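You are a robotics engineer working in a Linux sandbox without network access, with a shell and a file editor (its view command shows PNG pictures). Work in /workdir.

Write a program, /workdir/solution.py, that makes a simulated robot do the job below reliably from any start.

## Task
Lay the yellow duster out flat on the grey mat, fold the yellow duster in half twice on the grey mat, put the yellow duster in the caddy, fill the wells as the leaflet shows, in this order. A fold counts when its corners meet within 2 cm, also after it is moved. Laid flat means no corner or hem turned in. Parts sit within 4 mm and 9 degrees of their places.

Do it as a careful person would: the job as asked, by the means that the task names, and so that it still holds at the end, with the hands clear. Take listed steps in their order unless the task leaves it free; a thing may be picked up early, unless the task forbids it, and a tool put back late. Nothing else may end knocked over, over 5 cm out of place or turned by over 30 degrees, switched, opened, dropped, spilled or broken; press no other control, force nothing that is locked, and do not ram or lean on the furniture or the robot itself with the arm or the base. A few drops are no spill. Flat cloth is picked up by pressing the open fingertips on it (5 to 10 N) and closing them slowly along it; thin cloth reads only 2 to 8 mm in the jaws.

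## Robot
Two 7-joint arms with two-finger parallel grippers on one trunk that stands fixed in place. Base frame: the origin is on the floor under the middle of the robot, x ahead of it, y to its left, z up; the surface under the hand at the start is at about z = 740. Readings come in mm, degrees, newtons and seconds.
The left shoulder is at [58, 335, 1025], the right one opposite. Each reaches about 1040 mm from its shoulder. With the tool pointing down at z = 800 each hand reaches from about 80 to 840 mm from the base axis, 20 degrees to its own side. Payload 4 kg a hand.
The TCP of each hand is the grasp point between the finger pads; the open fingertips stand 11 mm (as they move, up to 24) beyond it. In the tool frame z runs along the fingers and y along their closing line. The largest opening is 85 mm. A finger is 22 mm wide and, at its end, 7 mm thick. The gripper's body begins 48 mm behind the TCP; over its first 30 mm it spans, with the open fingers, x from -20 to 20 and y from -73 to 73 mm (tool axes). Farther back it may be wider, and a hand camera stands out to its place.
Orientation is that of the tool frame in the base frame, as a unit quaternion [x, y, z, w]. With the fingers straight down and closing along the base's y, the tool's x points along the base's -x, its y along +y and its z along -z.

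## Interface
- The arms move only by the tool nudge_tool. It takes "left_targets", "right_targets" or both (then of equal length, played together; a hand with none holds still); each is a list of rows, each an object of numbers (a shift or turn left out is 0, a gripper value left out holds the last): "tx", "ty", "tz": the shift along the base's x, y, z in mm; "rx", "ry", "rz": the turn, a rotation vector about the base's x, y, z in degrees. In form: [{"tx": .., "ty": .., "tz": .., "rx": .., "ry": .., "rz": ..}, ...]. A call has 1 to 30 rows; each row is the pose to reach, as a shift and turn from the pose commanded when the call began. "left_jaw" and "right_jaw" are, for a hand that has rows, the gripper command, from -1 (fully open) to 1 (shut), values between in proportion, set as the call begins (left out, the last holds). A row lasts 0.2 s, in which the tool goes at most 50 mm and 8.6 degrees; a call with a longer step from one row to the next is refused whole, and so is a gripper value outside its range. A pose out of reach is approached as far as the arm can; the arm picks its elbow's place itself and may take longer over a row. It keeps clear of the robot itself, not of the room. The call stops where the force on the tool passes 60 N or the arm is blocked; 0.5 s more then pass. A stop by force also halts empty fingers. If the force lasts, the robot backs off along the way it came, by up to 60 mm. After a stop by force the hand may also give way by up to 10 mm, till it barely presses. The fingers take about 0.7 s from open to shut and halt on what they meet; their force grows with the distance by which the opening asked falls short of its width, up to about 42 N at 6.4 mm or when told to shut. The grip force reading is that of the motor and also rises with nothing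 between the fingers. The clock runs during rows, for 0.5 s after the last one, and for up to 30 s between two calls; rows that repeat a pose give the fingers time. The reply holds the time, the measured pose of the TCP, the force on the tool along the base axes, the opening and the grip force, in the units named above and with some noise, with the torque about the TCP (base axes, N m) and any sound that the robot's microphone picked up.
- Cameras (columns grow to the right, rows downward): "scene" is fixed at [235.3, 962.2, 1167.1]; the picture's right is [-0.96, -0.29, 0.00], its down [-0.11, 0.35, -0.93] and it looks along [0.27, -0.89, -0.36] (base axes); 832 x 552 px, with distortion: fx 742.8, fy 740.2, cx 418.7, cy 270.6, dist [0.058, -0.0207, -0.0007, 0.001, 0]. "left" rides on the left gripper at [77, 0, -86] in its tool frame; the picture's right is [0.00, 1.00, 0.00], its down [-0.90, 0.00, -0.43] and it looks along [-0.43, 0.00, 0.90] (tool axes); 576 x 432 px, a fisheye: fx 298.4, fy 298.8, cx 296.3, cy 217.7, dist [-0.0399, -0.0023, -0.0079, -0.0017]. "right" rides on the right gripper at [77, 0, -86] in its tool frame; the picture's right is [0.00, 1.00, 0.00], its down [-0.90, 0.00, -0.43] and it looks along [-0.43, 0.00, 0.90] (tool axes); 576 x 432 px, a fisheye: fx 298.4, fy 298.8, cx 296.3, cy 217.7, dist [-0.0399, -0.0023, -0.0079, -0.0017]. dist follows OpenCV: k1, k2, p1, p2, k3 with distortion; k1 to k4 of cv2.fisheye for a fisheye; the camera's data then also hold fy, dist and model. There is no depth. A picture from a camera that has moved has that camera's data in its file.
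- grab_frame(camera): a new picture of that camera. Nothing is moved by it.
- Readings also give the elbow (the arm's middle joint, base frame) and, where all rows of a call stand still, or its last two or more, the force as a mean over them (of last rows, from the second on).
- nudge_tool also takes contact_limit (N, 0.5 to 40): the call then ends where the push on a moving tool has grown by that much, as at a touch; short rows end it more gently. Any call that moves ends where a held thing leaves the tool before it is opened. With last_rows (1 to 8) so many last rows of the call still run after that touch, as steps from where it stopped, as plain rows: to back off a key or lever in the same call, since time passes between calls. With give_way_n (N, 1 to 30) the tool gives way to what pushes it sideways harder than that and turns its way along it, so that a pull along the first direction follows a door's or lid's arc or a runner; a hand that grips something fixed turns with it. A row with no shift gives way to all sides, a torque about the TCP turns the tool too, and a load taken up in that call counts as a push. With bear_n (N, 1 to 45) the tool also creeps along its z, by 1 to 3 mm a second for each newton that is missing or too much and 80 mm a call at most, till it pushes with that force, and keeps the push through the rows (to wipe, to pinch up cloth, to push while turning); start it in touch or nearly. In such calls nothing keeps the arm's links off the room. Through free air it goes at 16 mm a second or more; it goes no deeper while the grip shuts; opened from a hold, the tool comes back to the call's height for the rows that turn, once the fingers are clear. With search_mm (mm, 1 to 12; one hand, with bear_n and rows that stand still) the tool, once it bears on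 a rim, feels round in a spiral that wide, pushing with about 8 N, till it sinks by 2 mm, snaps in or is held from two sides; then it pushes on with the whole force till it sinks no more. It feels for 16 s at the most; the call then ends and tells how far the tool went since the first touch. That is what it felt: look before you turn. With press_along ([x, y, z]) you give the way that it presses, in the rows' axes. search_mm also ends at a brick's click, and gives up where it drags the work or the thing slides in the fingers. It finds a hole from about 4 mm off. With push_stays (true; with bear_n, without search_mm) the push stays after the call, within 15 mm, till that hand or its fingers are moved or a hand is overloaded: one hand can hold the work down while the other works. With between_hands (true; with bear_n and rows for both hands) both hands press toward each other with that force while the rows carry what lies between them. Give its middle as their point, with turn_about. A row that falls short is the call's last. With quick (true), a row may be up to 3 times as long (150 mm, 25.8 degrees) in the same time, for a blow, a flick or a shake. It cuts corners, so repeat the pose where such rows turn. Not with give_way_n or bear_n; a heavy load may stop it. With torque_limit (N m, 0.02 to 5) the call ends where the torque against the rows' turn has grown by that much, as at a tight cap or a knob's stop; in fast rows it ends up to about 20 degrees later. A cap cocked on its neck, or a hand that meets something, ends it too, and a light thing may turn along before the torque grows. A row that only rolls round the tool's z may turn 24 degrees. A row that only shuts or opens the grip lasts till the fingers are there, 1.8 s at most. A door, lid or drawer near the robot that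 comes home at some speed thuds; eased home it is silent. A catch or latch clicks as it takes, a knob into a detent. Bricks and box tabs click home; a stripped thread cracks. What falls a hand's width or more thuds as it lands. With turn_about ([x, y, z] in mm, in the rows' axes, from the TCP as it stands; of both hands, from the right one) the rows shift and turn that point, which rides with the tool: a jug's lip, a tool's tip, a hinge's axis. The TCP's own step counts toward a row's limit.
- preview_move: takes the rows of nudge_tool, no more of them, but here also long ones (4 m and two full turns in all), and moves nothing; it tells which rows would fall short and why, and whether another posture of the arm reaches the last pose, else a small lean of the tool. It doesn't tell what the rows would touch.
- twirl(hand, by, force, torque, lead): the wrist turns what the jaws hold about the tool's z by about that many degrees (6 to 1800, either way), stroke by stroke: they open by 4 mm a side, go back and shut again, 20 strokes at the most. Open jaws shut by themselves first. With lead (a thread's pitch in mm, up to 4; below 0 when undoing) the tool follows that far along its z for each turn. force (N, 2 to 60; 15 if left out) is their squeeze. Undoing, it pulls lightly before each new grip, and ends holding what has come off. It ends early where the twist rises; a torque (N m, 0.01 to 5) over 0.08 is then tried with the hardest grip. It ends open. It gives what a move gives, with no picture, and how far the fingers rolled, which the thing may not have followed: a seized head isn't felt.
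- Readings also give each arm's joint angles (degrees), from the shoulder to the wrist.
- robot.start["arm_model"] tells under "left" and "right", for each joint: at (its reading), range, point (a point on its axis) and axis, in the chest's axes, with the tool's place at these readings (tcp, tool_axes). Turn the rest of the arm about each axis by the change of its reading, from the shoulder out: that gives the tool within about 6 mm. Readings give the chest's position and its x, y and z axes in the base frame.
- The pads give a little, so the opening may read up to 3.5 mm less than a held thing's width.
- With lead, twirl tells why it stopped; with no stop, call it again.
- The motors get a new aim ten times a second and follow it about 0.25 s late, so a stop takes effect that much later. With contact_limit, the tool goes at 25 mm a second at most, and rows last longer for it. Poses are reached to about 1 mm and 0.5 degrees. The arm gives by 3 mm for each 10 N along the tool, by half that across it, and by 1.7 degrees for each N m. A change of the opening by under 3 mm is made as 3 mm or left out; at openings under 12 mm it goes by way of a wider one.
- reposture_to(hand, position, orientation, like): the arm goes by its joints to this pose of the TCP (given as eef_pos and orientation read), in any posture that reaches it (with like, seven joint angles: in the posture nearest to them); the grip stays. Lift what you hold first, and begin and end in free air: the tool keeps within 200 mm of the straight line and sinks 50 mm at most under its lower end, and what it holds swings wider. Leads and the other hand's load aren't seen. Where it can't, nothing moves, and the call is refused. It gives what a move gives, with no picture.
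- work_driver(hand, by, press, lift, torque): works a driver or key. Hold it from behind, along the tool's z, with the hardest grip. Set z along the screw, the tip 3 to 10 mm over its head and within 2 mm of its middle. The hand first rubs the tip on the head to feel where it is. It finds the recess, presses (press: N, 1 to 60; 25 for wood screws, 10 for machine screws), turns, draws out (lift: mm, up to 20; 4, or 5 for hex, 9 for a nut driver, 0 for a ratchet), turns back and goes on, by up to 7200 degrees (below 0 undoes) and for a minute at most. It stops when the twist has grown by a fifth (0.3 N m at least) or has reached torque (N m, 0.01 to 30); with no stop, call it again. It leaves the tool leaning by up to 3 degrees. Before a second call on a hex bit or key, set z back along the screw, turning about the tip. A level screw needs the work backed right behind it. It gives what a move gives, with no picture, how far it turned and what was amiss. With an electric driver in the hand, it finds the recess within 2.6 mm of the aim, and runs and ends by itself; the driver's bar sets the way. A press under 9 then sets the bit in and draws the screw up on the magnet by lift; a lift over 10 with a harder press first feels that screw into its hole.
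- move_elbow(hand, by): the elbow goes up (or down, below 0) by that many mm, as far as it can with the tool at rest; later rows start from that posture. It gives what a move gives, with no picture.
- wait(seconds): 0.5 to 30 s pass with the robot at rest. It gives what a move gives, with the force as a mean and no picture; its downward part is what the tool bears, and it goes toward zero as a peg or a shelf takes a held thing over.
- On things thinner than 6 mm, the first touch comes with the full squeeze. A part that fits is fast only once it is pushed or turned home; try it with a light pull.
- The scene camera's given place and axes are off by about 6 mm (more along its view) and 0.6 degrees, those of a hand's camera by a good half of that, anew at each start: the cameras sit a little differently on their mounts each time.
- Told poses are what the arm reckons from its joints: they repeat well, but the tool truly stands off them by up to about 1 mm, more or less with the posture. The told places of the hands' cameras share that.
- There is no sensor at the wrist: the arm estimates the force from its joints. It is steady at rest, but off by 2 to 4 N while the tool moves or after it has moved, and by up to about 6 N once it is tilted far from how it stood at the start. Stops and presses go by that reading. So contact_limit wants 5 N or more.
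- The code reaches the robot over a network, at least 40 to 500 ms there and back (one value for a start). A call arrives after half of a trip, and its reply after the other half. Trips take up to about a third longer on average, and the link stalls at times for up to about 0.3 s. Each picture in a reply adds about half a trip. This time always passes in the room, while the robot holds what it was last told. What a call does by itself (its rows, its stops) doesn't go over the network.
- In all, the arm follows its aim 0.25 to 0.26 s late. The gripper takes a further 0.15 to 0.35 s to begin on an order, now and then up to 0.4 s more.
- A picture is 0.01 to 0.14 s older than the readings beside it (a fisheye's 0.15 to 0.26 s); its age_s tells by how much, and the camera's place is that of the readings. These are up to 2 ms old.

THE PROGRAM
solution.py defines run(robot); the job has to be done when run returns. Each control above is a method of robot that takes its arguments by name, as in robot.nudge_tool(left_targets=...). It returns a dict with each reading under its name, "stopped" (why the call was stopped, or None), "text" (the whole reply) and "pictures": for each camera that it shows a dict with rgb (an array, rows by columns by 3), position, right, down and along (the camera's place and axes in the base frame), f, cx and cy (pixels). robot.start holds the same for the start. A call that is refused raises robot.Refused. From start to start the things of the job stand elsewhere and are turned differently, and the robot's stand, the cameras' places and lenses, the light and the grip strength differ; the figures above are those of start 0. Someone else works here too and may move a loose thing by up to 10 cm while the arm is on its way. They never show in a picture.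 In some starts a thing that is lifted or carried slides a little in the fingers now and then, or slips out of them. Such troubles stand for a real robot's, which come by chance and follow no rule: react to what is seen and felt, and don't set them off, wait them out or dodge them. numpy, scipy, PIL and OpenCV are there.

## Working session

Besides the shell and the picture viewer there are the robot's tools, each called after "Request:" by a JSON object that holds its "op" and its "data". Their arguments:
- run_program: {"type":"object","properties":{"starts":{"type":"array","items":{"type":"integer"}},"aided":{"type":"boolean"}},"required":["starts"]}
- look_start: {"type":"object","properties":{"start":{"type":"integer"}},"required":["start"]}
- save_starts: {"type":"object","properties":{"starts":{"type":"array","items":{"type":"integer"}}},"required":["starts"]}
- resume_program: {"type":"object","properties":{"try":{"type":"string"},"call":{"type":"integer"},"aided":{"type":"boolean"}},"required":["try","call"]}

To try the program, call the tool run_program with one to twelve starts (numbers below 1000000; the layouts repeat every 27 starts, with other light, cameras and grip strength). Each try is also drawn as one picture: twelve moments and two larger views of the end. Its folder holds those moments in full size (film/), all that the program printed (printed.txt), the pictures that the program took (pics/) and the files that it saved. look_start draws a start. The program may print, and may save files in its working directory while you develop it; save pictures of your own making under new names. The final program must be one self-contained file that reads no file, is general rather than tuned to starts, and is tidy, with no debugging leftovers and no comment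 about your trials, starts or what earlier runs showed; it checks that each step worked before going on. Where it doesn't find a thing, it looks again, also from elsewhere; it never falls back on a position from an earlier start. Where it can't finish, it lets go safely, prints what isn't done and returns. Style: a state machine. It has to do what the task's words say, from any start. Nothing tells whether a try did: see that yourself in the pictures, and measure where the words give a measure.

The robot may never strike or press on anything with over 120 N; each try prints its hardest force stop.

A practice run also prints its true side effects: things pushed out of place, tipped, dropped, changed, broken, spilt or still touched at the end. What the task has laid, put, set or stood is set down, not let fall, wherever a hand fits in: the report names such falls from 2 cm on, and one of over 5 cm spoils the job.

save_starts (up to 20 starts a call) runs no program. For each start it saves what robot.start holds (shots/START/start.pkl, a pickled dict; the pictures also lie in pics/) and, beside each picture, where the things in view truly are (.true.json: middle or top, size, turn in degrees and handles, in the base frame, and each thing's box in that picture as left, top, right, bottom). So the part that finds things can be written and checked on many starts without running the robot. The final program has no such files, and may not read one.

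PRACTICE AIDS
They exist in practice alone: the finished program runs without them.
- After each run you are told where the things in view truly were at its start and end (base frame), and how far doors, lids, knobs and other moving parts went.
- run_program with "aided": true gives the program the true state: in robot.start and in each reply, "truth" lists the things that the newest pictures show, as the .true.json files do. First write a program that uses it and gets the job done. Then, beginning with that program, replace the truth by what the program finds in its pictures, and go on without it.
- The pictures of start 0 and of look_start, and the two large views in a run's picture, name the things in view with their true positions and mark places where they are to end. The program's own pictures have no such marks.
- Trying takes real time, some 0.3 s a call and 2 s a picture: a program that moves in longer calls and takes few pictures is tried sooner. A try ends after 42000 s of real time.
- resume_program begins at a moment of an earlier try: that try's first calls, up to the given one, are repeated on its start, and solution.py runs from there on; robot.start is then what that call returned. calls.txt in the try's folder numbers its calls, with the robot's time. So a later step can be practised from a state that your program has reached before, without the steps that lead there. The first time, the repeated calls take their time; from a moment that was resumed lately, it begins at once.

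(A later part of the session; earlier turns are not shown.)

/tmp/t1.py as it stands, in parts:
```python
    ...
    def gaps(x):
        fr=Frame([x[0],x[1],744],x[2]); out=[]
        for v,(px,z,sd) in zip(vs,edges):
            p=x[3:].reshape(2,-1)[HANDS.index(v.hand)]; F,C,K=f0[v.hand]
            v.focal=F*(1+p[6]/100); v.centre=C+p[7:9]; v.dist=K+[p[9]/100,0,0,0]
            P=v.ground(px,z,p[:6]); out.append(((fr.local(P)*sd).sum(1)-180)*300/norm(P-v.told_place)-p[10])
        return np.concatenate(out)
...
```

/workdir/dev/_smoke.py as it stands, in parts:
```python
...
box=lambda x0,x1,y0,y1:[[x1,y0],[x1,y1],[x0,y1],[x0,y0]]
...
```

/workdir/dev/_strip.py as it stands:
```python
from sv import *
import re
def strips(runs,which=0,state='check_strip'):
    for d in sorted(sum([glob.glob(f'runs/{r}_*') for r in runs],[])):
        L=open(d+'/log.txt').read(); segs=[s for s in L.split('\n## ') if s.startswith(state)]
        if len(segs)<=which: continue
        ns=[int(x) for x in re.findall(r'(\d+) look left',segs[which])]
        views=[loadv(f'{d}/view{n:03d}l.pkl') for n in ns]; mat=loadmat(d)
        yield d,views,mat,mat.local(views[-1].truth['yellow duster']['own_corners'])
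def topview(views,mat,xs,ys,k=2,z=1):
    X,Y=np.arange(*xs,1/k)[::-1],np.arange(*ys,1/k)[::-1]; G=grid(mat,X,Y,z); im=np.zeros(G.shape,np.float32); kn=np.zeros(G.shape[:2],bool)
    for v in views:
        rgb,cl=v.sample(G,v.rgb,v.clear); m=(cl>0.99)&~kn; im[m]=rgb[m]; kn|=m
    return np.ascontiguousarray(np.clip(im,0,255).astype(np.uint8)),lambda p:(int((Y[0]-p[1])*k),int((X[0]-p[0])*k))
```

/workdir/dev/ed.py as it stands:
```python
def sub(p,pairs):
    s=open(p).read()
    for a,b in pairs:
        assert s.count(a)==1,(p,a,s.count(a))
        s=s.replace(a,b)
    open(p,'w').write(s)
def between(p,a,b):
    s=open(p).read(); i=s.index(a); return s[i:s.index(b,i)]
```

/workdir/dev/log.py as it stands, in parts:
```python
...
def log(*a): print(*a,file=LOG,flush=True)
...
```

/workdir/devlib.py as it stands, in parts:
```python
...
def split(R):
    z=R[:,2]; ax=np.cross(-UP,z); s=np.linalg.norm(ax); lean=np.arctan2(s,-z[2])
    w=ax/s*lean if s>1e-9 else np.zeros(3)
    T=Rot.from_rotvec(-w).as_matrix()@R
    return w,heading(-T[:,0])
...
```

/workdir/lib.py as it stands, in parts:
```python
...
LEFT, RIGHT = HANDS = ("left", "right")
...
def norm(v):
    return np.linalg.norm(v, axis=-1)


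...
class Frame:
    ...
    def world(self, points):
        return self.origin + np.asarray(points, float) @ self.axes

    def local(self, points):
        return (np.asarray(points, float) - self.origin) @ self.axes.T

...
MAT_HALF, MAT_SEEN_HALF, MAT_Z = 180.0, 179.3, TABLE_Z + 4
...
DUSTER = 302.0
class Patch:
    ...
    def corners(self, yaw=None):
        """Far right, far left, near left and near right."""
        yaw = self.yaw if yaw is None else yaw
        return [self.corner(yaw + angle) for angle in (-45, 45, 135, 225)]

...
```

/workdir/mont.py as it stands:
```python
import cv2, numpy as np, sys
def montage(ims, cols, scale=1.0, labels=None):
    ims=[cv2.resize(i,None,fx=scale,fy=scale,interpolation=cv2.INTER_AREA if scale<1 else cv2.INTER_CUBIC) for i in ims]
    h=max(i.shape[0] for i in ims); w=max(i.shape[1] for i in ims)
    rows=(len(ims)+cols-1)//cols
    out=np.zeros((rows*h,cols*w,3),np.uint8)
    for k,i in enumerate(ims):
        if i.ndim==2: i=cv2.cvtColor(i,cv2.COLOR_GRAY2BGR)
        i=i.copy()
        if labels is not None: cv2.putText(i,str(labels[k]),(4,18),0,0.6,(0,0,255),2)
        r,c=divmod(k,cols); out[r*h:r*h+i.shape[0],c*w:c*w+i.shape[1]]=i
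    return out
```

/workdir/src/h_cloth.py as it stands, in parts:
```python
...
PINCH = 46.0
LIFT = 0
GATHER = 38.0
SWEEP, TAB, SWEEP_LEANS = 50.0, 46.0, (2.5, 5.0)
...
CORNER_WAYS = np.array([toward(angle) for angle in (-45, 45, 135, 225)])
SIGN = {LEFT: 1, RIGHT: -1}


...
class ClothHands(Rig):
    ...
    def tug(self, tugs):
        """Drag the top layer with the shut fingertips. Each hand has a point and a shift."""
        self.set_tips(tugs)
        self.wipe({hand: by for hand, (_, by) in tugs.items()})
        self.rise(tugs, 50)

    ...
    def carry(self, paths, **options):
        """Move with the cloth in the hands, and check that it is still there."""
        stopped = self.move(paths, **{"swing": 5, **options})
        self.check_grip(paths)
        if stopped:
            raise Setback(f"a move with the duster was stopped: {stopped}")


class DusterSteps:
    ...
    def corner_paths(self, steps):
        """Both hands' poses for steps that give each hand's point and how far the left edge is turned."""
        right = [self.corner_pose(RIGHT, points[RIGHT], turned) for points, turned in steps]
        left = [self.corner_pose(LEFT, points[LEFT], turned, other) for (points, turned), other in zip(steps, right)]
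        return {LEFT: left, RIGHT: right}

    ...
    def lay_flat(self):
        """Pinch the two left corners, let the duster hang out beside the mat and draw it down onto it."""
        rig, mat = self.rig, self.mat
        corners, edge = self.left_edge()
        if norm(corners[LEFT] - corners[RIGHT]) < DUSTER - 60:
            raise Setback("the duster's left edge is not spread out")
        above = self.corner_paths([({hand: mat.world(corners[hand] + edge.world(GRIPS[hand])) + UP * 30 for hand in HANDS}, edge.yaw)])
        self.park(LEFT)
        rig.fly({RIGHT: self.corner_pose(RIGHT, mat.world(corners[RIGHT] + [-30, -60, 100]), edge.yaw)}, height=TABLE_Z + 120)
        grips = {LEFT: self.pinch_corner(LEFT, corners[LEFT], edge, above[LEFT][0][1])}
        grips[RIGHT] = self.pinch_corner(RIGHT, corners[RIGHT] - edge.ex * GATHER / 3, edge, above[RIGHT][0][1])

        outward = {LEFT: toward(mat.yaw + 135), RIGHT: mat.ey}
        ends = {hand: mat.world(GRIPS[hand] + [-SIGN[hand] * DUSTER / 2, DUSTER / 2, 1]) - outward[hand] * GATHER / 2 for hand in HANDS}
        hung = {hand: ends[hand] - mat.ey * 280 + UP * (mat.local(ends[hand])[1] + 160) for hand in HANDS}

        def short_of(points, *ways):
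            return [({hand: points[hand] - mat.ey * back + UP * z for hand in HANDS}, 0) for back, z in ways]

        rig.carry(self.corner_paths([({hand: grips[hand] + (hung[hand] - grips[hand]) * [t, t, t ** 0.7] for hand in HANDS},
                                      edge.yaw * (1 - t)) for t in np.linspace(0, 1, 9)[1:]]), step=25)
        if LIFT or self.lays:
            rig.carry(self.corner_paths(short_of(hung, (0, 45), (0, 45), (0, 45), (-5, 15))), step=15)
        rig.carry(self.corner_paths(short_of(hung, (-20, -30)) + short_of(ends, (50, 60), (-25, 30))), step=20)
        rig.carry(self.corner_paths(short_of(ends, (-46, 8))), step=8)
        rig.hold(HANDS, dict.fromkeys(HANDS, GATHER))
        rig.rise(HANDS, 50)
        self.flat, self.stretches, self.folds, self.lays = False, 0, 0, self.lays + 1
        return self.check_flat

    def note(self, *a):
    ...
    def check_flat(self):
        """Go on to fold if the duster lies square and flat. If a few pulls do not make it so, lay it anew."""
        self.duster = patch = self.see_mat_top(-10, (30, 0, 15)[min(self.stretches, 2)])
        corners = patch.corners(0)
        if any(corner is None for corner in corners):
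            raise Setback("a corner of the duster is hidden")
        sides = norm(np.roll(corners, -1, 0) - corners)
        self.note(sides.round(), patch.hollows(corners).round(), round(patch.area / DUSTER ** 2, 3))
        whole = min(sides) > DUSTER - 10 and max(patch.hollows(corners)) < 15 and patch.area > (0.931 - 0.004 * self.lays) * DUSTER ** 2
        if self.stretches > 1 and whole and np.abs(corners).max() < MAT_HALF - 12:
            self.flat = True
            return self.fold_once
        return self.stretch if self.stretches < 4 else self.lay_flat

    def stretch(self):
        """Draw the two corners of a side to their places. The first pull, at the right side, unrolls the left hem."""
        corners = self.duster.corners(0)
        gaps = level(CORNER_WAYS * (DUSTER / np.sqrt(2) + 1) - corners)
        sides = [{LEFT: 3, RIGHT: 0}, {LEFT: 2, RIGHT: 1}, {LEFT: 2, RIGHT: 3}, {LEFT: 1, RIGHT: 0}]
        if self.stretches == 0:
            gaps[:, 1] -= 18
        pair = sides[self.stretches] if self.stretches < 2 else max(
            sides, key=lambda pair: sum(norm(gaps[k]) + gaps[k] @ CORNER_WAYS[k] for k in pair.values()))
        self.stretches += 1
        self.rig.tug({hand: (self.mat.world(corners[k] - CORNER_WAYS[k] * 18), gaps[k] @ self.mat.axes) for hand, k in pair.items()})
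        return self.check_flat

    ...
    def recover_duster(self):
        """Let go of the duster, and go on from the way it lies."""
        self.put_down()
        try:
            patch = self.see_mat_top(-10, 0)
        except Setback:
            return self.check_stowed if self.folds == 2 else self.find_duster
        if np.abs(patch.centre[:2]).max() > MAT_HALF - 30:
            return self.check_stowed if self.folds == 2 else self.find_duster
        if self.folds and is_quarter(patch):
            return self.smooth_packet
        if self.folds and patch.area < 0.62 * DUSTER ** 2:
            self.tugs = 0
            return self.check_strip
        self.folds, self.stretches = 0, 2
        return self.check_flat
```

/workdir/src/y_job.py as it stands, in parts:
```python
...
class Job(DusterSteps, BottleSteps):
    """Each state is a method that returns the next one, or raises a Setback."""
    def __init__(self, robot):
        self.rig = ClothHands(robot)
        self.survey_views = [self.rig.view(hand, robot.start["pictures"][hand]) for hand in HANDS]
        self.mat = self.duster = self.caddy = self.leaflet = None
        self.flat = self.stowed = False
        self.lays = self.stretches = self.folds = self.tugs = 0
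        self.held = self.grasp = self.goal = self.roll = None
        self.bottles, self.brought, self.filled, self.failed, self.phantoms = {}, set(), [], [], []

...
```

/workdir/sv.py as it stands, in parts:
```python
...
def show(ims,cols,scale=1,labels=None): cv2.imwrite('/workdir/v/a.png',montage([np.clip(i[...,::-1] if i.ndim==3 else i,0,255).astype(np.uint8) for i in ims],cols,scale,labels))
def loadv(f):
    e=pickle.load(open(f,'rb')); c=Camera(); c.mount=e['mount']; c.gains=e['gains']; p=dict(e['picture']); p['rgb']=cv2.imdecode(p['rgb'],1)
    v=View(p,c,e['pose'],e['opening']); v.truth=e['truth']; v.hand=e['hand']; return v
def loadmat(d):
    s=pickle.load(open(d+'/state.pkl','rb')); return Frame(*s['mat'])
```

View /workdir/v/a.png

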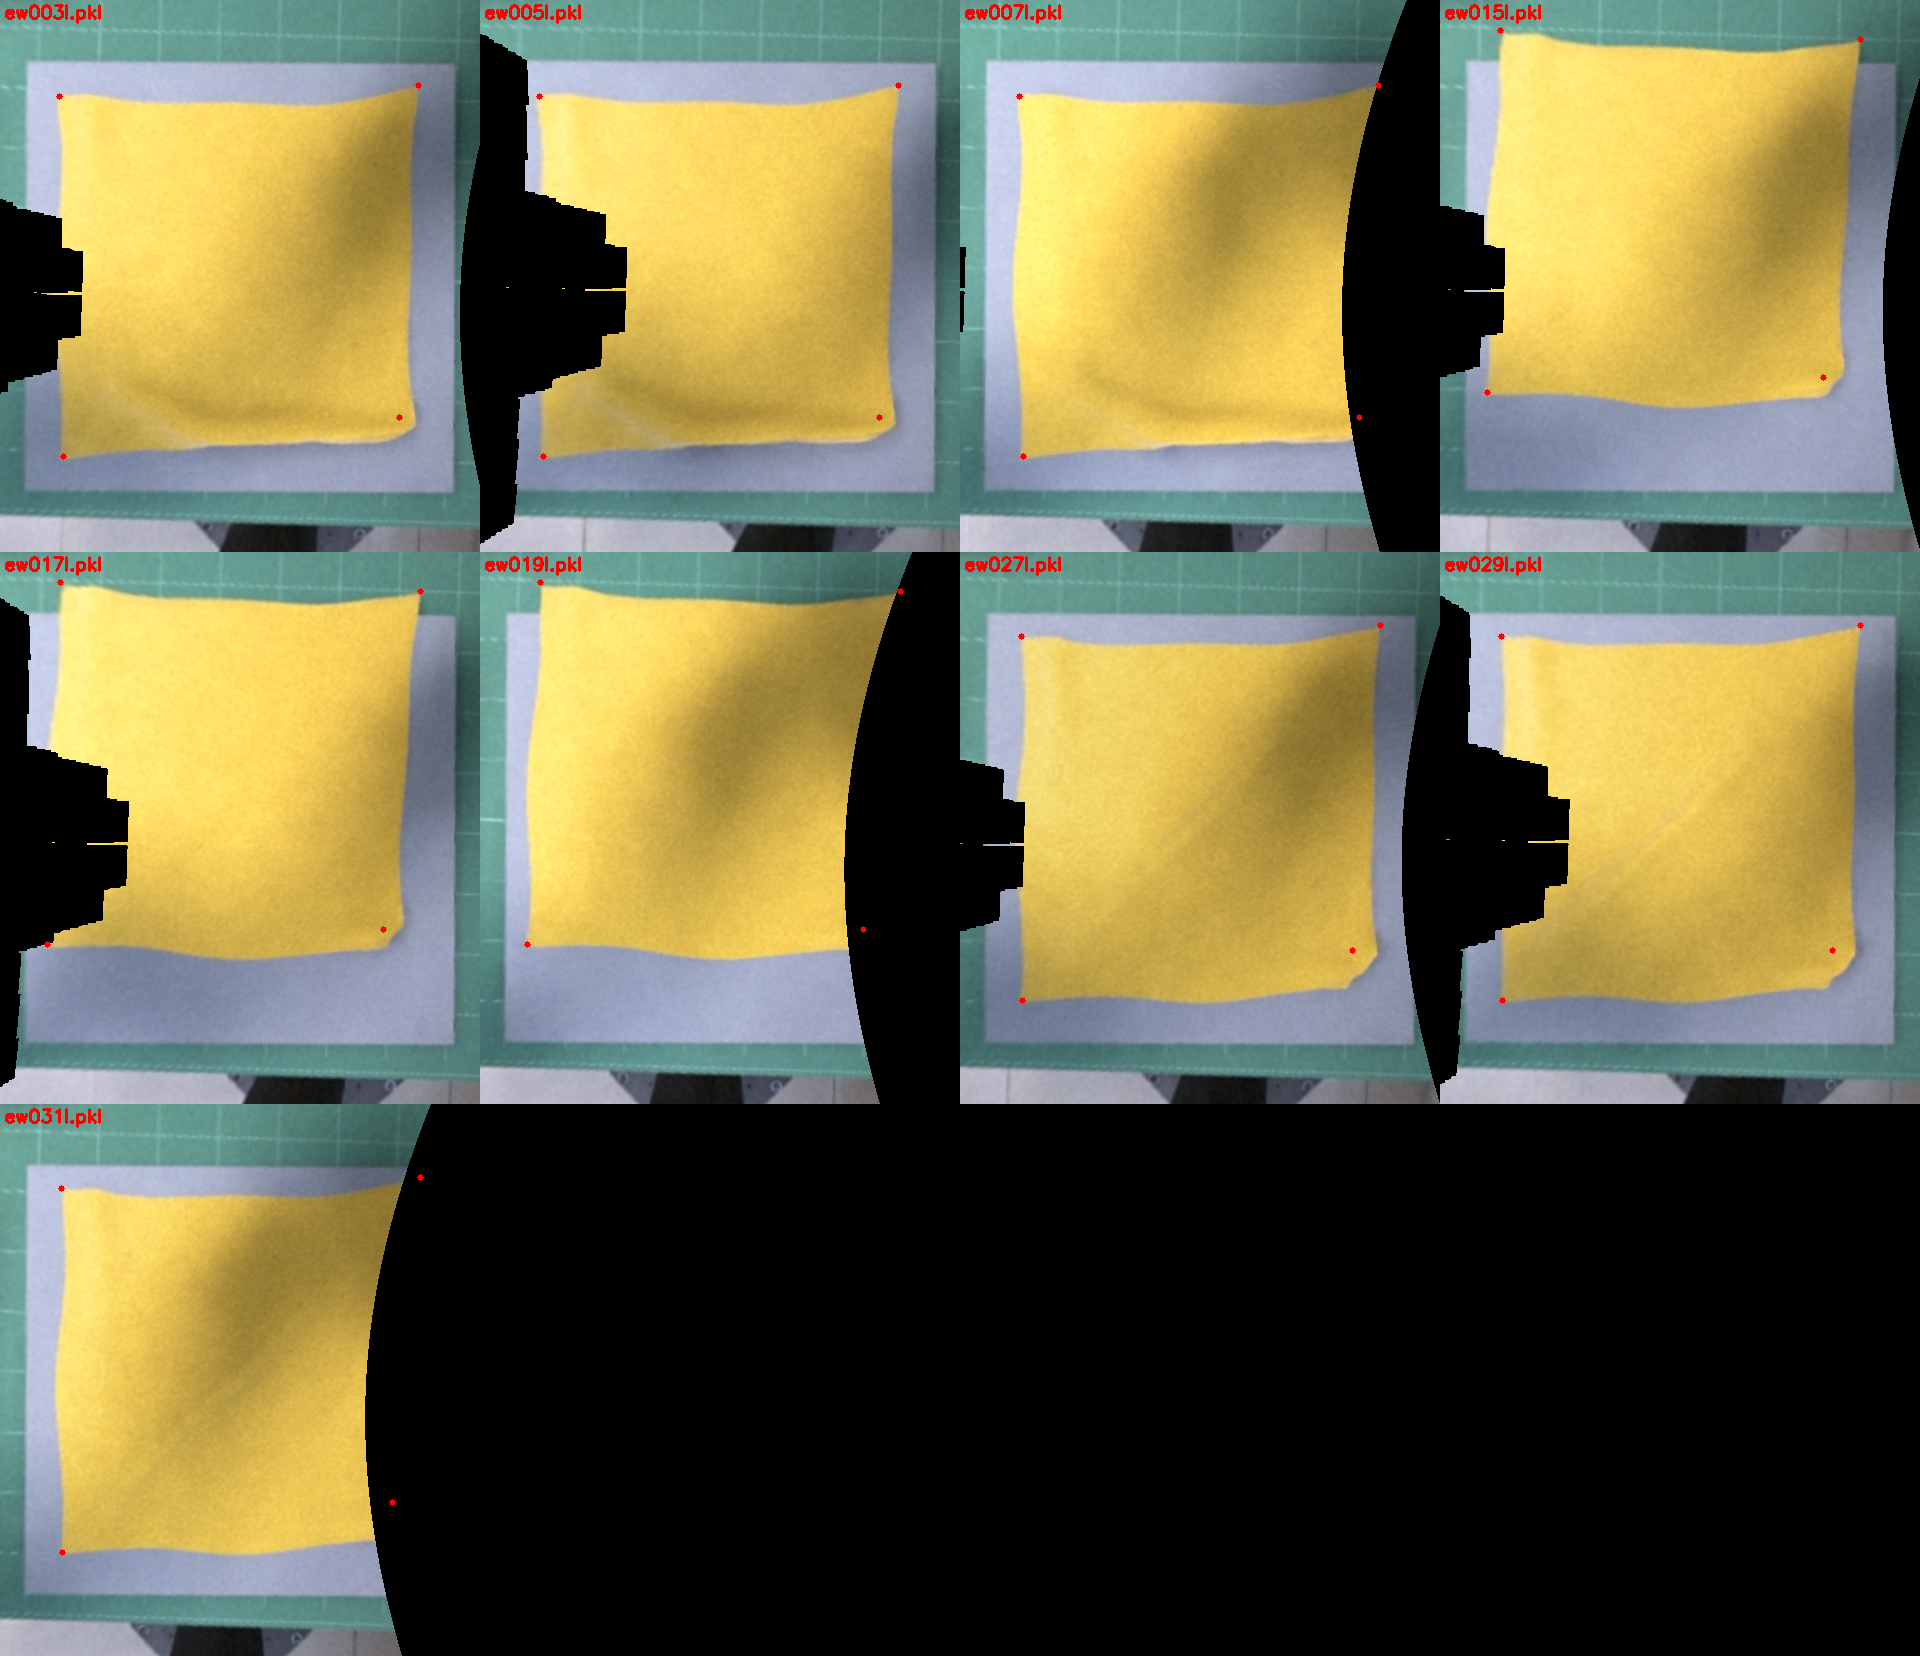

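```bash
cd /workdir; cp -r src dev/src_118; python - <<'E'
exec(open('dev/ed.py').read())
sub('src/h_cloth.py',[
('LIFT = 0\n',''),
('''        if LIFT or self.lays:
            rig.carry(self.corner_paths(short_of(hung, (0, 45), (0, 45), (0, 45), (-5, 15))), step=15)
''','''        rig.carry(self.corner_paths(short_of(hung, (0, 45), (0, 45), (0, 45), (-5, 15))), step=15)
'''),
('''SIGN = {LEFT: 1, RIGHT: -1}
''','''SIDE_CORNERS = {"right": {LEFT: 3, RIGHT: 0}, "left": {LEFT: 2, RIGHT: 1}, "near": {LEFT: 2, RIGHT: 3}, "far": {LEFT: 1, RIGHT: 0}}
SIGN = {LEFT: 1, RIGHT: -1}
'''),
('''        self.flat, self.stretches, self.folds, self.lays = False, 0, 0, self.lays + 1
''','''        self.flat, self.stretches, self.folds, self.lays = False, 0, 0, self.lays + 1
        self.pulls = [("right", [0, -18, 0]), ("left", [0, 0, 0])]
'''),
('''        if self.stretches > 1 and whole and np.abs(corners).max() < MAT_HALF - 12:
            self.flat = True
            return self.fold_once
        return self.stretch if self.stretches < 4 else self.lay_flat
''','''        if not self.pulls and whole and np.abs(corners).max() < MAT_HALF - 12:
            self.flat = True
            return self.fold_once
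        if self.stretches == 0 and sides[3] < DUSTER - 7:
            self.pulls = [("far", [55, 0, 0]), ("near", [0, 0, 0])] + self.pulls
        return self.stretch if self.stretches < 6 else self.lay_flat
'''),
('''        """Draw the two corners of a side to their places. The first pull, at the right side, unrolls the left hem."""
''','''        """Draw the two corners of a side to their places, or beyond them to unroll the hem of the opposite side."""
'''),
('''        sides = [{LEFT: 3, RIGHT: 0}, {LEFT: 2, RIGHT: 1}, {LEFT: 2, RIGHT: 3}, {LEFT: 1, RIGHT: 0}]
        if self.stretches == 0:
            gaps[:, 1] -= 18
        pair = sides[self.stretches] if self.stretches < 2 else max(
            sides, key=lambda pair: sum(norm(gaps[k]) + gaps[k] @ CORNER_WAYS[k] for k in pair.values()))
        self.stretches += 1
        self.rig.tug({hand: (self.mat.world(corners[k] - CORNER_WAYS[k] * 18), gaps[k] @ self.mat.axes) for hand, k in pair.items()})
''','''        worst = max(SIDE_CORNERS, key=lambda side: sum(norm(gaps[k]) + gaps[k] @ CORNER_WAYS[k] for k in SIDE_CORNERS[side].values()))
        side, beyond = self.pulls.pop(0) if self.pulls else (worst, 0)
        self.stretches += 1
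        self.rig.tug({hand: (self.mat.world(corners[k] - CORNER_WAYS[k] * 18), (gaps[k] + beyond) @ self.mat.axes)
                      for hand, k in SIDE_CORNERS[side].items()})
'''),
('''        self.folds, self.stretches = 0, 2
''','''        self.folds, self.stretches, self.pulls = 0, 2, []
'''),
])
sub('src/y_job.py',[('''        self.lays = self.stretches = self.folds = self.tugs = 0
''','''        self.lays = self.stretches = self.folds = self.tugs = 0
        self.pulls = []
''')])
E
cat > dev/t6.py <<'E'
FROM='118'
MOST_SETBACKS=1
def then(job):
    job.lays=1; job.stretches=0; job.pulls=[("right", [0, -18, 0]), ("left", [0, 0, 0])]
    return job.check_flat
Job.fold_once=lambda self: None
Job.lay_flat=lambda self: None
Job.finish=lambda self: None
E
python build.py dev/log.py dev/resume.py dev/t6.py
for f in runs/1[01]*_start*/log.txt; do grep -A400 "^## check_flat" $f | grep -m1 "^#> \[" | awk -v f=$f '{print $5, f}' ; done | sort -n | awk '{print $1}' | uniq -c
```

```text
      1 270.]
      1 275.]
      1 284.]
      1 294.]
      1 295.]
      1 296.]
      5 298.]
     13 299.]
     10 300.]
     25 301.]
     20 302.]
      5 303.]
```

Request:
{"op": "resume_program", "data": {"try": "118_start606", "call": 49, "aided": true}}

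```text
start 606: the program ran to its end; ended at 197 s after 48 calls; force stops 0; side effects: none; picture: runs/120_start606/film.png
truly, at the start (base frame, mm): yellow duster middle [648.0, -307.0, 741.0], its own corners [[828.0, -436.0, 741.0], [778.0, -138.0, 742.0], [478.0, -182.0, 745.0], [528.0, -480.0, 741.0]], 100% lying open; grey mat top [490.0, -22.0, 744.0], turned -88.0 degrees; caddy top [446.0, 322.0, 746.0], turned -93.0 degrees; caddy middle [495.0, 319.0, 755.0], turned -93.0 degrees; silver paint bottle middle [366.0, 499.0, 783.0], turned -55.0 degrees; gold paint bottle middle [452.0, 579.0, 783.0], turned -13.0 degrees; black paint bottle middle [551.0, 499.0, 783.0], turned -14.0 degrees; white glue bottle middle [679.0, 522.0, 772.0], turned 68.0 degrees; red paint dauber middle [583.0, 583.0, 776.0], turned -178.0 degrees; blue paint dauber middle [338.0, 558.0, 776.0], turned 150.0 degrees; green paint dauber middle [390.0, 635.0, 751.0], turned -176.0 degrees; orange paint dauber middle [429.0, 528.0, 776.0], turned -91.0 degrees; grey mat middle [490.0, -22.0, 742.0], turned -88.0 degrees; bottle board middle [468.0, 527.0, 743.0], turned -87.0 degrees
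truly, at the end (base frame, mm): yellow duster middle [488.0, -23.0, 745.0], its own corners [[650.0, -171.0, 745.0], [635.0, 129.0, 750.0], [334.0, 120.0, 748.0], [350.0, -177.0, 745.0]], 100% lying open; grey mat top [489.0, -23.0, 744.0], turned -89.0 degrees; caddy top [446.0, 322.0, 746.0], turned -93.0 degrees; caddy middle [495.0, 319.0, 755.0], turned -93.0 degrees; silver paint bottle middle [366.0, 499.0, 783.0], turned -55.0 degrees; gold paint bottle middle [452.0, 579.0, 783.0], turned -13.0 degrees; black paint bottle middle [551.0, 499.0, 783.0], turned -14.0 degrees; white glue bottle middle [679.0, 522.0, 772.0], turned 68.0 degrees; red paint dauber middle [583.0, 583.0, 776.0], turned -178.0 degrees; blue paint dauber middle [338.0, 558.0, 776.0], turned 150.0 degrees; green paint dauber middle [390.0, 635.0, 751.0], turned -176.0 degrees; orange paint dauber middle [429.0, 528.0, 776.0], turned -91.0 degrees; grey mat middle [489.0, -23.0, 742.0], turned -89.0 degrees
```

```bash
cd /workdir; grep "^##\|^#>\|^!!" runs/120_start606/log.txt | cut -c1-220; for f in runs/1[01]*_start*/log.txt; do grep -A400 "^## check_flat" $f | grep -m1 "^#> \[" | awk -v f=$f '{print $5, f}' ; done | sort -n | head -8; cat > dev/_flat.py <<'E'
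from sv import *
import re
exec(open('dev/_strip.py').read())
def flats(d,cols=4,k=1.1):
    mat=loadmat(d); ims=[]; L=[]
    for seg in [s for s in open(d+'/log.txt').read().split('\n## ') if s.startswith('check_flat')]:
        ns=[int(x) for x in re.findall(r'(\d+) look left',seg)]
        vs=[loadv(f'{d}/view{n:03d}l.pkl') for n in ns]
        im,px=topview(vs,mat,(-210,230),(-210,210),k)
        for c in mat.local(vs[-1].truth['yellow duster']['own_corners']): cv2.circle(im,px(c),3,(255,0,0),-1)
        ims.append(im); L.append(str(ns))
    show(ims,cols,1,L)
E
python - <<E
exec(open('dev/_flat.py').read())
flats('runs/120_start606',3)
E
```

```text
## check_flat 0 [[166, -107, 1], [148, 157, 1], [-132, 187, 18], [-106, -102, 1]] top 26 open 0.85
#> [268. 279. 269. 283.] [13. 10.  1.  4.] 0.785
## stretch 7 [[166, -107, 1], [148, 157, 1], [-132, 187, 18], [-106, -102, 1]] top 26 open 0.85
## check_flat 13 [[186, -128, 1], [182, 149, -3], [-109, 186, 8], [-101, -107, 0]] top 15 open 0.97
#> [272. 289. 297. 289.] [9. 2. 3. 7.] 0.894
## stretch 20 [[186, -128, 1], [182, 149, -3], [-109, 186, 8], [-101, -107, 0]] top 15 open 0.97
## check_flat 25 [[141, -173, 1], [148, 123, 7], [-150, 143, 4], [-146, -145, 1]] top 8 open 1.00
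#> [296. 301. 298. 288.] [11.  3.  2.  8.] 0.937
## stretch 28 [[141, -173, 1], [148, 123, 7], [-150, 143, 4], [-146, -145, 1]] top 8 open 1.00
## check_flat 33 [[143, -174, 1], [142, 120, 7], [-157, 133, 5], [-146, -155, 1]] top 8 open 1.00
#> [294. 299. 300. 289.] [11.  3.  0.  8.] 0.939
## stretch 36 [[143, -174, 1], [142, 120, 7], [-157, 133, 5], [-146, -155, 1]] top 8 open 1.00
## check_flat 41 [[155, -154, 1], [150, 146, 6], [-151, 146, 4], [-145, -151, 1]] top 6 open 1.00
#> [300. 302. 297. 298.] [13.  5.  2.  6.] 0.946
## end 48 [[155, -154, 1], [150, 146, 6], [-151, 146, 4], [-145, -151, 1]] top 6 open 1.00
270.] runs/102_start390/log.txt
275.] runs/107_start417/log.txt
284.] runs/118_start606/log.txt
294.] runs/103_start406/log.txt
295.] runs/119_start606/log.txt
296.] runs/107_start428/log.txt
298.] runs/102_start387/log.txt
298.] runs/102_start398/log.txt
```

View /workdir/v/a.png

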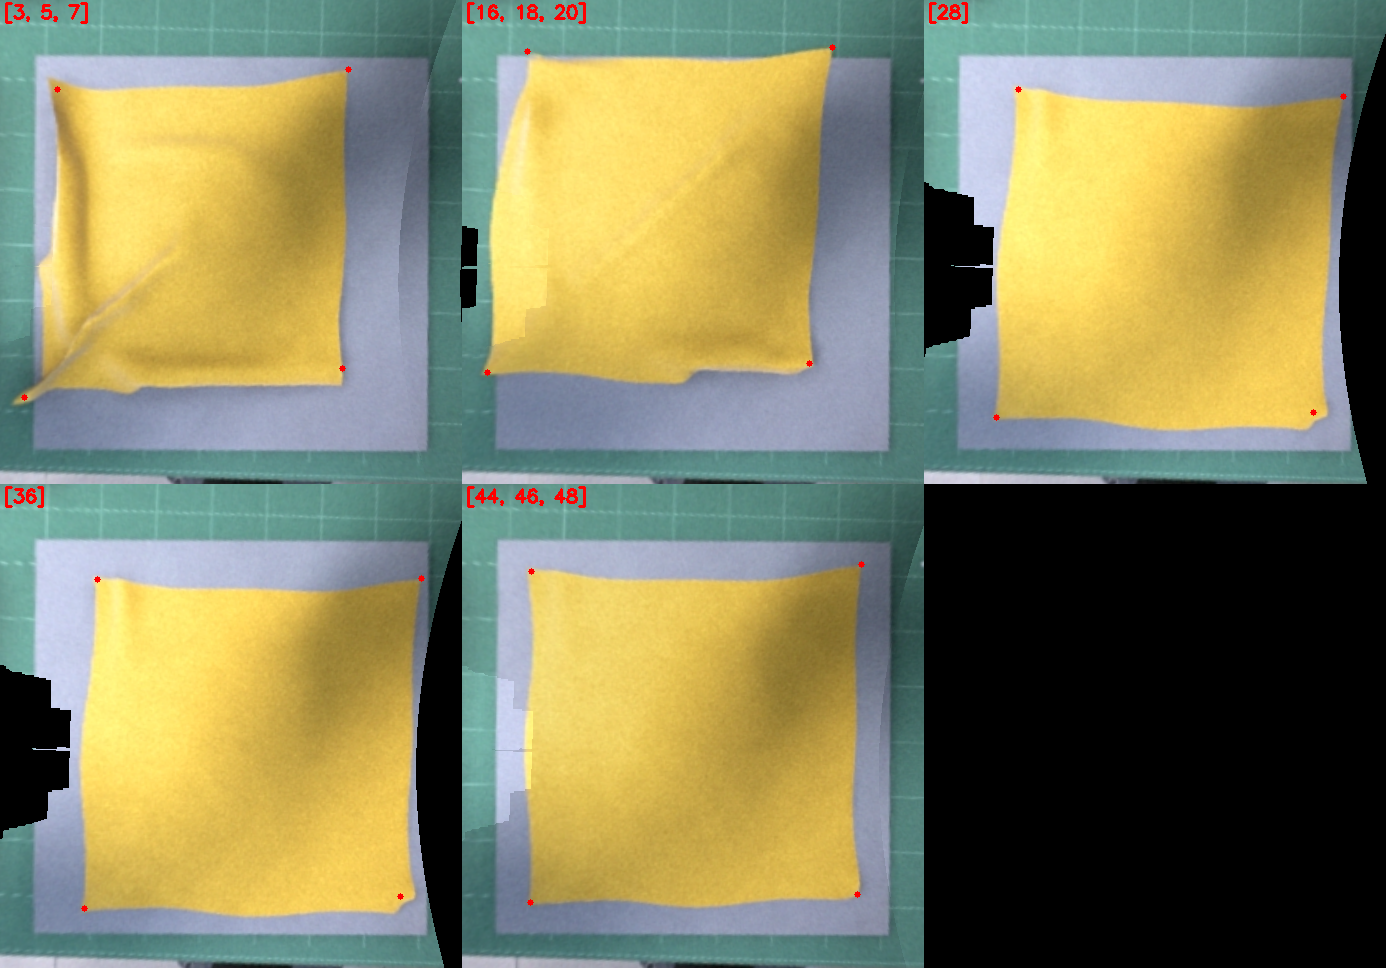

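```bash
cd /workdir; sed -i 's/sides\[3\] < DUSTER - 7/sides[3] < DUSTER - 10/' src/h_cloth.py; cat dev/_smoke.py | head -40; sed -i 's/,*job.untuck//; s/ untuck//' dev/_smoke.py; python build.py dev/log.py; timeout 500 python -c "exec(open('dev/_smoke.py').read())" 2>&1 | tail -20
```

```text
import sys; sys.path.insert(0,'/workdir/dev')
from sv import *; import lib,mock
def fake(self,views,frame,xs,ys,z=1.0):
    P=np.array(SHAPE,float); o=np.concatenate([np.linspace(a,b,400) for a,b in zip(P,np.roll(P,-1,0))]); o=np.c_[o[:,:2],np.full(len(o),z)]
    self.outline=self.edge=o; self.is_edge=np.ones(len(o),bool); self.frame=frame; self.area=cv2.contourArea(np.float32(o[:,:2]))
    c,s,a=cv2.minAreaRect(np.float32(o[:,:2])); self.centre=np.array([*c,z]); self.yaw=wrap(4*a)/4; self.size=np.ptp(o@toward(self.yaw)),np.ptp(o@toward(self.yaw+90))
lib.Patch.__init__=fake
box=lambda x0,x1,y0,y1:[[x1,y0],[x1,y1],[x0,y1],[x0,y0]]
for f in surveys():
    T=pickle.load(open(f,'rb'))['truth']; s=int(f.split('start')[1].split('/')[0])%27
    m=mock.Mock(lib,s); j=Job(m); j.mat=tframe(T); out=[]; j.caddy=tframe(T,'caddy',770); j.see_caddy=lambda:[Evidence(j.rig.look(LEFT))]; lib.SEQ=s%2
    for h in HANDS: j.rig.repose(h,(j.mat.at(-80, SIGN[h] * 290, 240), j.mat.tool(180 - SIGN[h] * 50)))
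    C=j.mat.local(T['yellow duster']['own_corners']); e=unit(C[1]-C[2]); n=np.cross(e,UP); C[0]=C[1]+n*300; C[3]=C[2]+n*300
    H=np.clip(j.mat.origin[0]-580,0,24)
    for name,SHAPE in (('find_duster',C),('lay_flat',C),('check_flat',box(-148,150,-150,150)),('stretch',box(-148,150,-100,170)),('stretch',box(-148,150,-168,130)),('untuck',box(-148,150,-150,150)),('fold_once',box(-148,150,-150,150)),('check_strip',box(-150-H,-H,-150,150)),('fold_twice',box(-150-H,-H,-150,150)),('smooth_packet',box(-150,0,-60,90)),('stow',box(-150,0,-60,90)),('check_stowed',C),('recover_duster',C),('finish',C)):
        m.minslack=99
        try: getattr(j,name)()
        except Setback as e: out.append(f'{name}!{e}')
        if m.minslack<0: out.append(f'{name}:{m.minslack:.0f} {m.worst}')
    if out: print(s,*out)
Traceback (most recent call last):
  File "<string>", line 1, in <module>
    exec(open('dev/_smoke.py').read())
    ~~~~^^^^^^^^^^^^^^^^^^^^^^^^^^^^^^
  File "<string>", line 17, in <module>
AttributeError: 'Job' object has no attribute 'untuck'
```

```bash
cd /workdir; python - <<'E'
exec(open('dev/ed.py').read())
sub('dev/_smoke.py',[("('untuck',box(-148,150,-150,150)),","('check_flat',box(-125,160,-105,160)),('stretch',box(-125,160,-105,160)),('check_flat',box(-100,186,-125,150)),('stretch',box(-100,186,-125,150)),('check_flat',box(-148,150,-150,150)),"),("        m.minslack=99\n","        m.minslack=99\n        if SHAPE==box(-125,160,-105,160) if isinstance(SHAPE,list) and name=='check_flat' else False: j.stretches=0\n")])
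E
timeout 570 python -c "exec(open('dev/_smoke.py').read())" 2>&1 | tail -30
```

```text
Not done: put it in the caddy; put the silver paint in its well; put the gold paint in its well; put the black paint in its well; put the glue in its well; put the red dauber in its well; put the blue dauber in its well; put the green dauber in its well; put the orange dauber in its well
12 check_stowed!the duster does not lie folded in the caddy
Not done: put it in the caddy; put the silver paint in its well; put the gold paint in its well; put the black paint in its well; put the glue in its well; put the red dauber in its well; put the blue dauber in its well; put the green dauber in its well; put the orange dauber in its well
13 check_stowed!the duster does not lie folded in the caddy
Not done: put it in the caddy; put the silver paint in its well; put the gold paint in its well; put the black paint in its well; put the glue in its well; put the red dauber in its well; put the blue dauber in its well; put the green dauber in its well; put the orange dauber in its well
14 check_stowed!the duster does not lie folded in the caddy
Not done: put it in the caddy; put the silver paint in its well; put the gold paint in its well; put the black paint in its well; put the glue in its well; put the red dauber in its well; put the blue dauber in its well; put the green dauber in its well; put the orange dauber in its well
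15 check_stowed!the duster does not lie folded in the caddy
Not done: put it in the caddy; put the silver paint in its well; put the gold paint in its well; put the black paint in its well; put the glue in its well; put the red dauber in its well; put the blue dauber in its well; put the green dauber in its well; put the orange dauber in its well
16 check_flat:-2 ('right', [674.0, 124.0, 880.0], [41.0, 70.0, -0.0, 18.0, 10.0, 82.0, -43.0]) check_stowed!the duster does not lie folded in the caddy
Not done: put it in the caddy; put the silver paint in its well; put the gold paint in its well; put the black paint in its well; put the glue in its well; put the red dauber in its well; put the blue dauber in its well; put the green dauber in its well; put the orange dauber in its well
17 check_stowed!the duster does not lie folded in the caddy
Not done: put it in the caddy; put the silver paint in its well; put the gold paint in its well; put the black paint in its well; put the glue in its well; put the red dauber in its well; put the blue dauber in its well; put the green dauber in its well; put the orange dauber in its well
18 check_stowed!the duster does not lie folded in the caddy
Not done: put it in the caddy; put the silver paint in its well; put the gold paint in its well; put the black paint in its well; put the glue in its well; put the red dauber in its well; put the blue dauber in its well; put the green dauber in its well; put the orange dauber in its well
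19 check_stowed!the duster does not lie folded in the caddy
Not done: put it in the caddy; put the silver paint in its well; put the gold paint in its well; put the black paint in its well; put the glue in its well; put the red dauber in its well; put the blue dauber in its well; put the green dauber in its well; put the orange dauber in its well
20 check_stowed!the duster does not lie folded in the caddy
Not done: put it in the caddy; put the silver paint in its well; put the gold paint in its well; put the black paint in its well; put the glue in its well; put the red dauber in its well; put the blue dauber in its well; put the green dauber in its well; put the orange dauber in its well
21 check_flat:-1 ('right', [723.0, 25.0, 880.0], [31.0, 69.0, -0.0, 19.0, 5.0, 83.0, -30.0]) check_stowed!the duster does not lie folded in the caddy
Not done: put it in the caddy; put the silver paint in its well; put the gold paint in its well; put the black paint in its well; put the glue in its well; put the red dauber in its well; put the blue dauber in its well; put the green dauber in its well; put the orange dauber in its well
22 check_flat:-3 ('right', [722.0, 33.0, 880.0], [31.0, 70.0, 0.0, 17.0, 5.0, 84.0, -27.0]) check_stowed!the duster does not lie folded in the caddy
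Not done: put it in the caddy; put the silver paint in its well; put the gold paint in its well; put the black paint in its well; put the glue in its well; put the red dauber in its well; put the blue dauber in its well; put the green dauber in its well; put the orange dauber in its well
23 check_stowed!the duster does not lie folded in the caddy
Not done: put it in the caddy; put the silver paint in its well; put the gold paint in its well; put the black paint in its well; put the glue in its well; put the red dauber in its well; put the blue dauber in its well; put the green dauber in its well; put the orange dauber in its well
24 check_stowed!the duster does not lie folded in the caddy
Not done: put it in the caddy; put the silver paint in its well; put the gold paint in its well; put the black paint in its well; put the glue in its well; put the red dauber in its well; put the blue dauber in its well; put the green dauber in its well; put the orange dauber in its well
25 check_stowed!the duster does not lie folded in the caddy
Not done: put it in the caddy; put the silver paint in its well; put the gold paint in its well; put the black paint in its well; put the glue in its well; put the red dauber in its well; put the blue dauber in its well; put the green dauber in its well; put the orange dauber in its well
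26 check_stowed!the duster does not lie folded in the caddy
```

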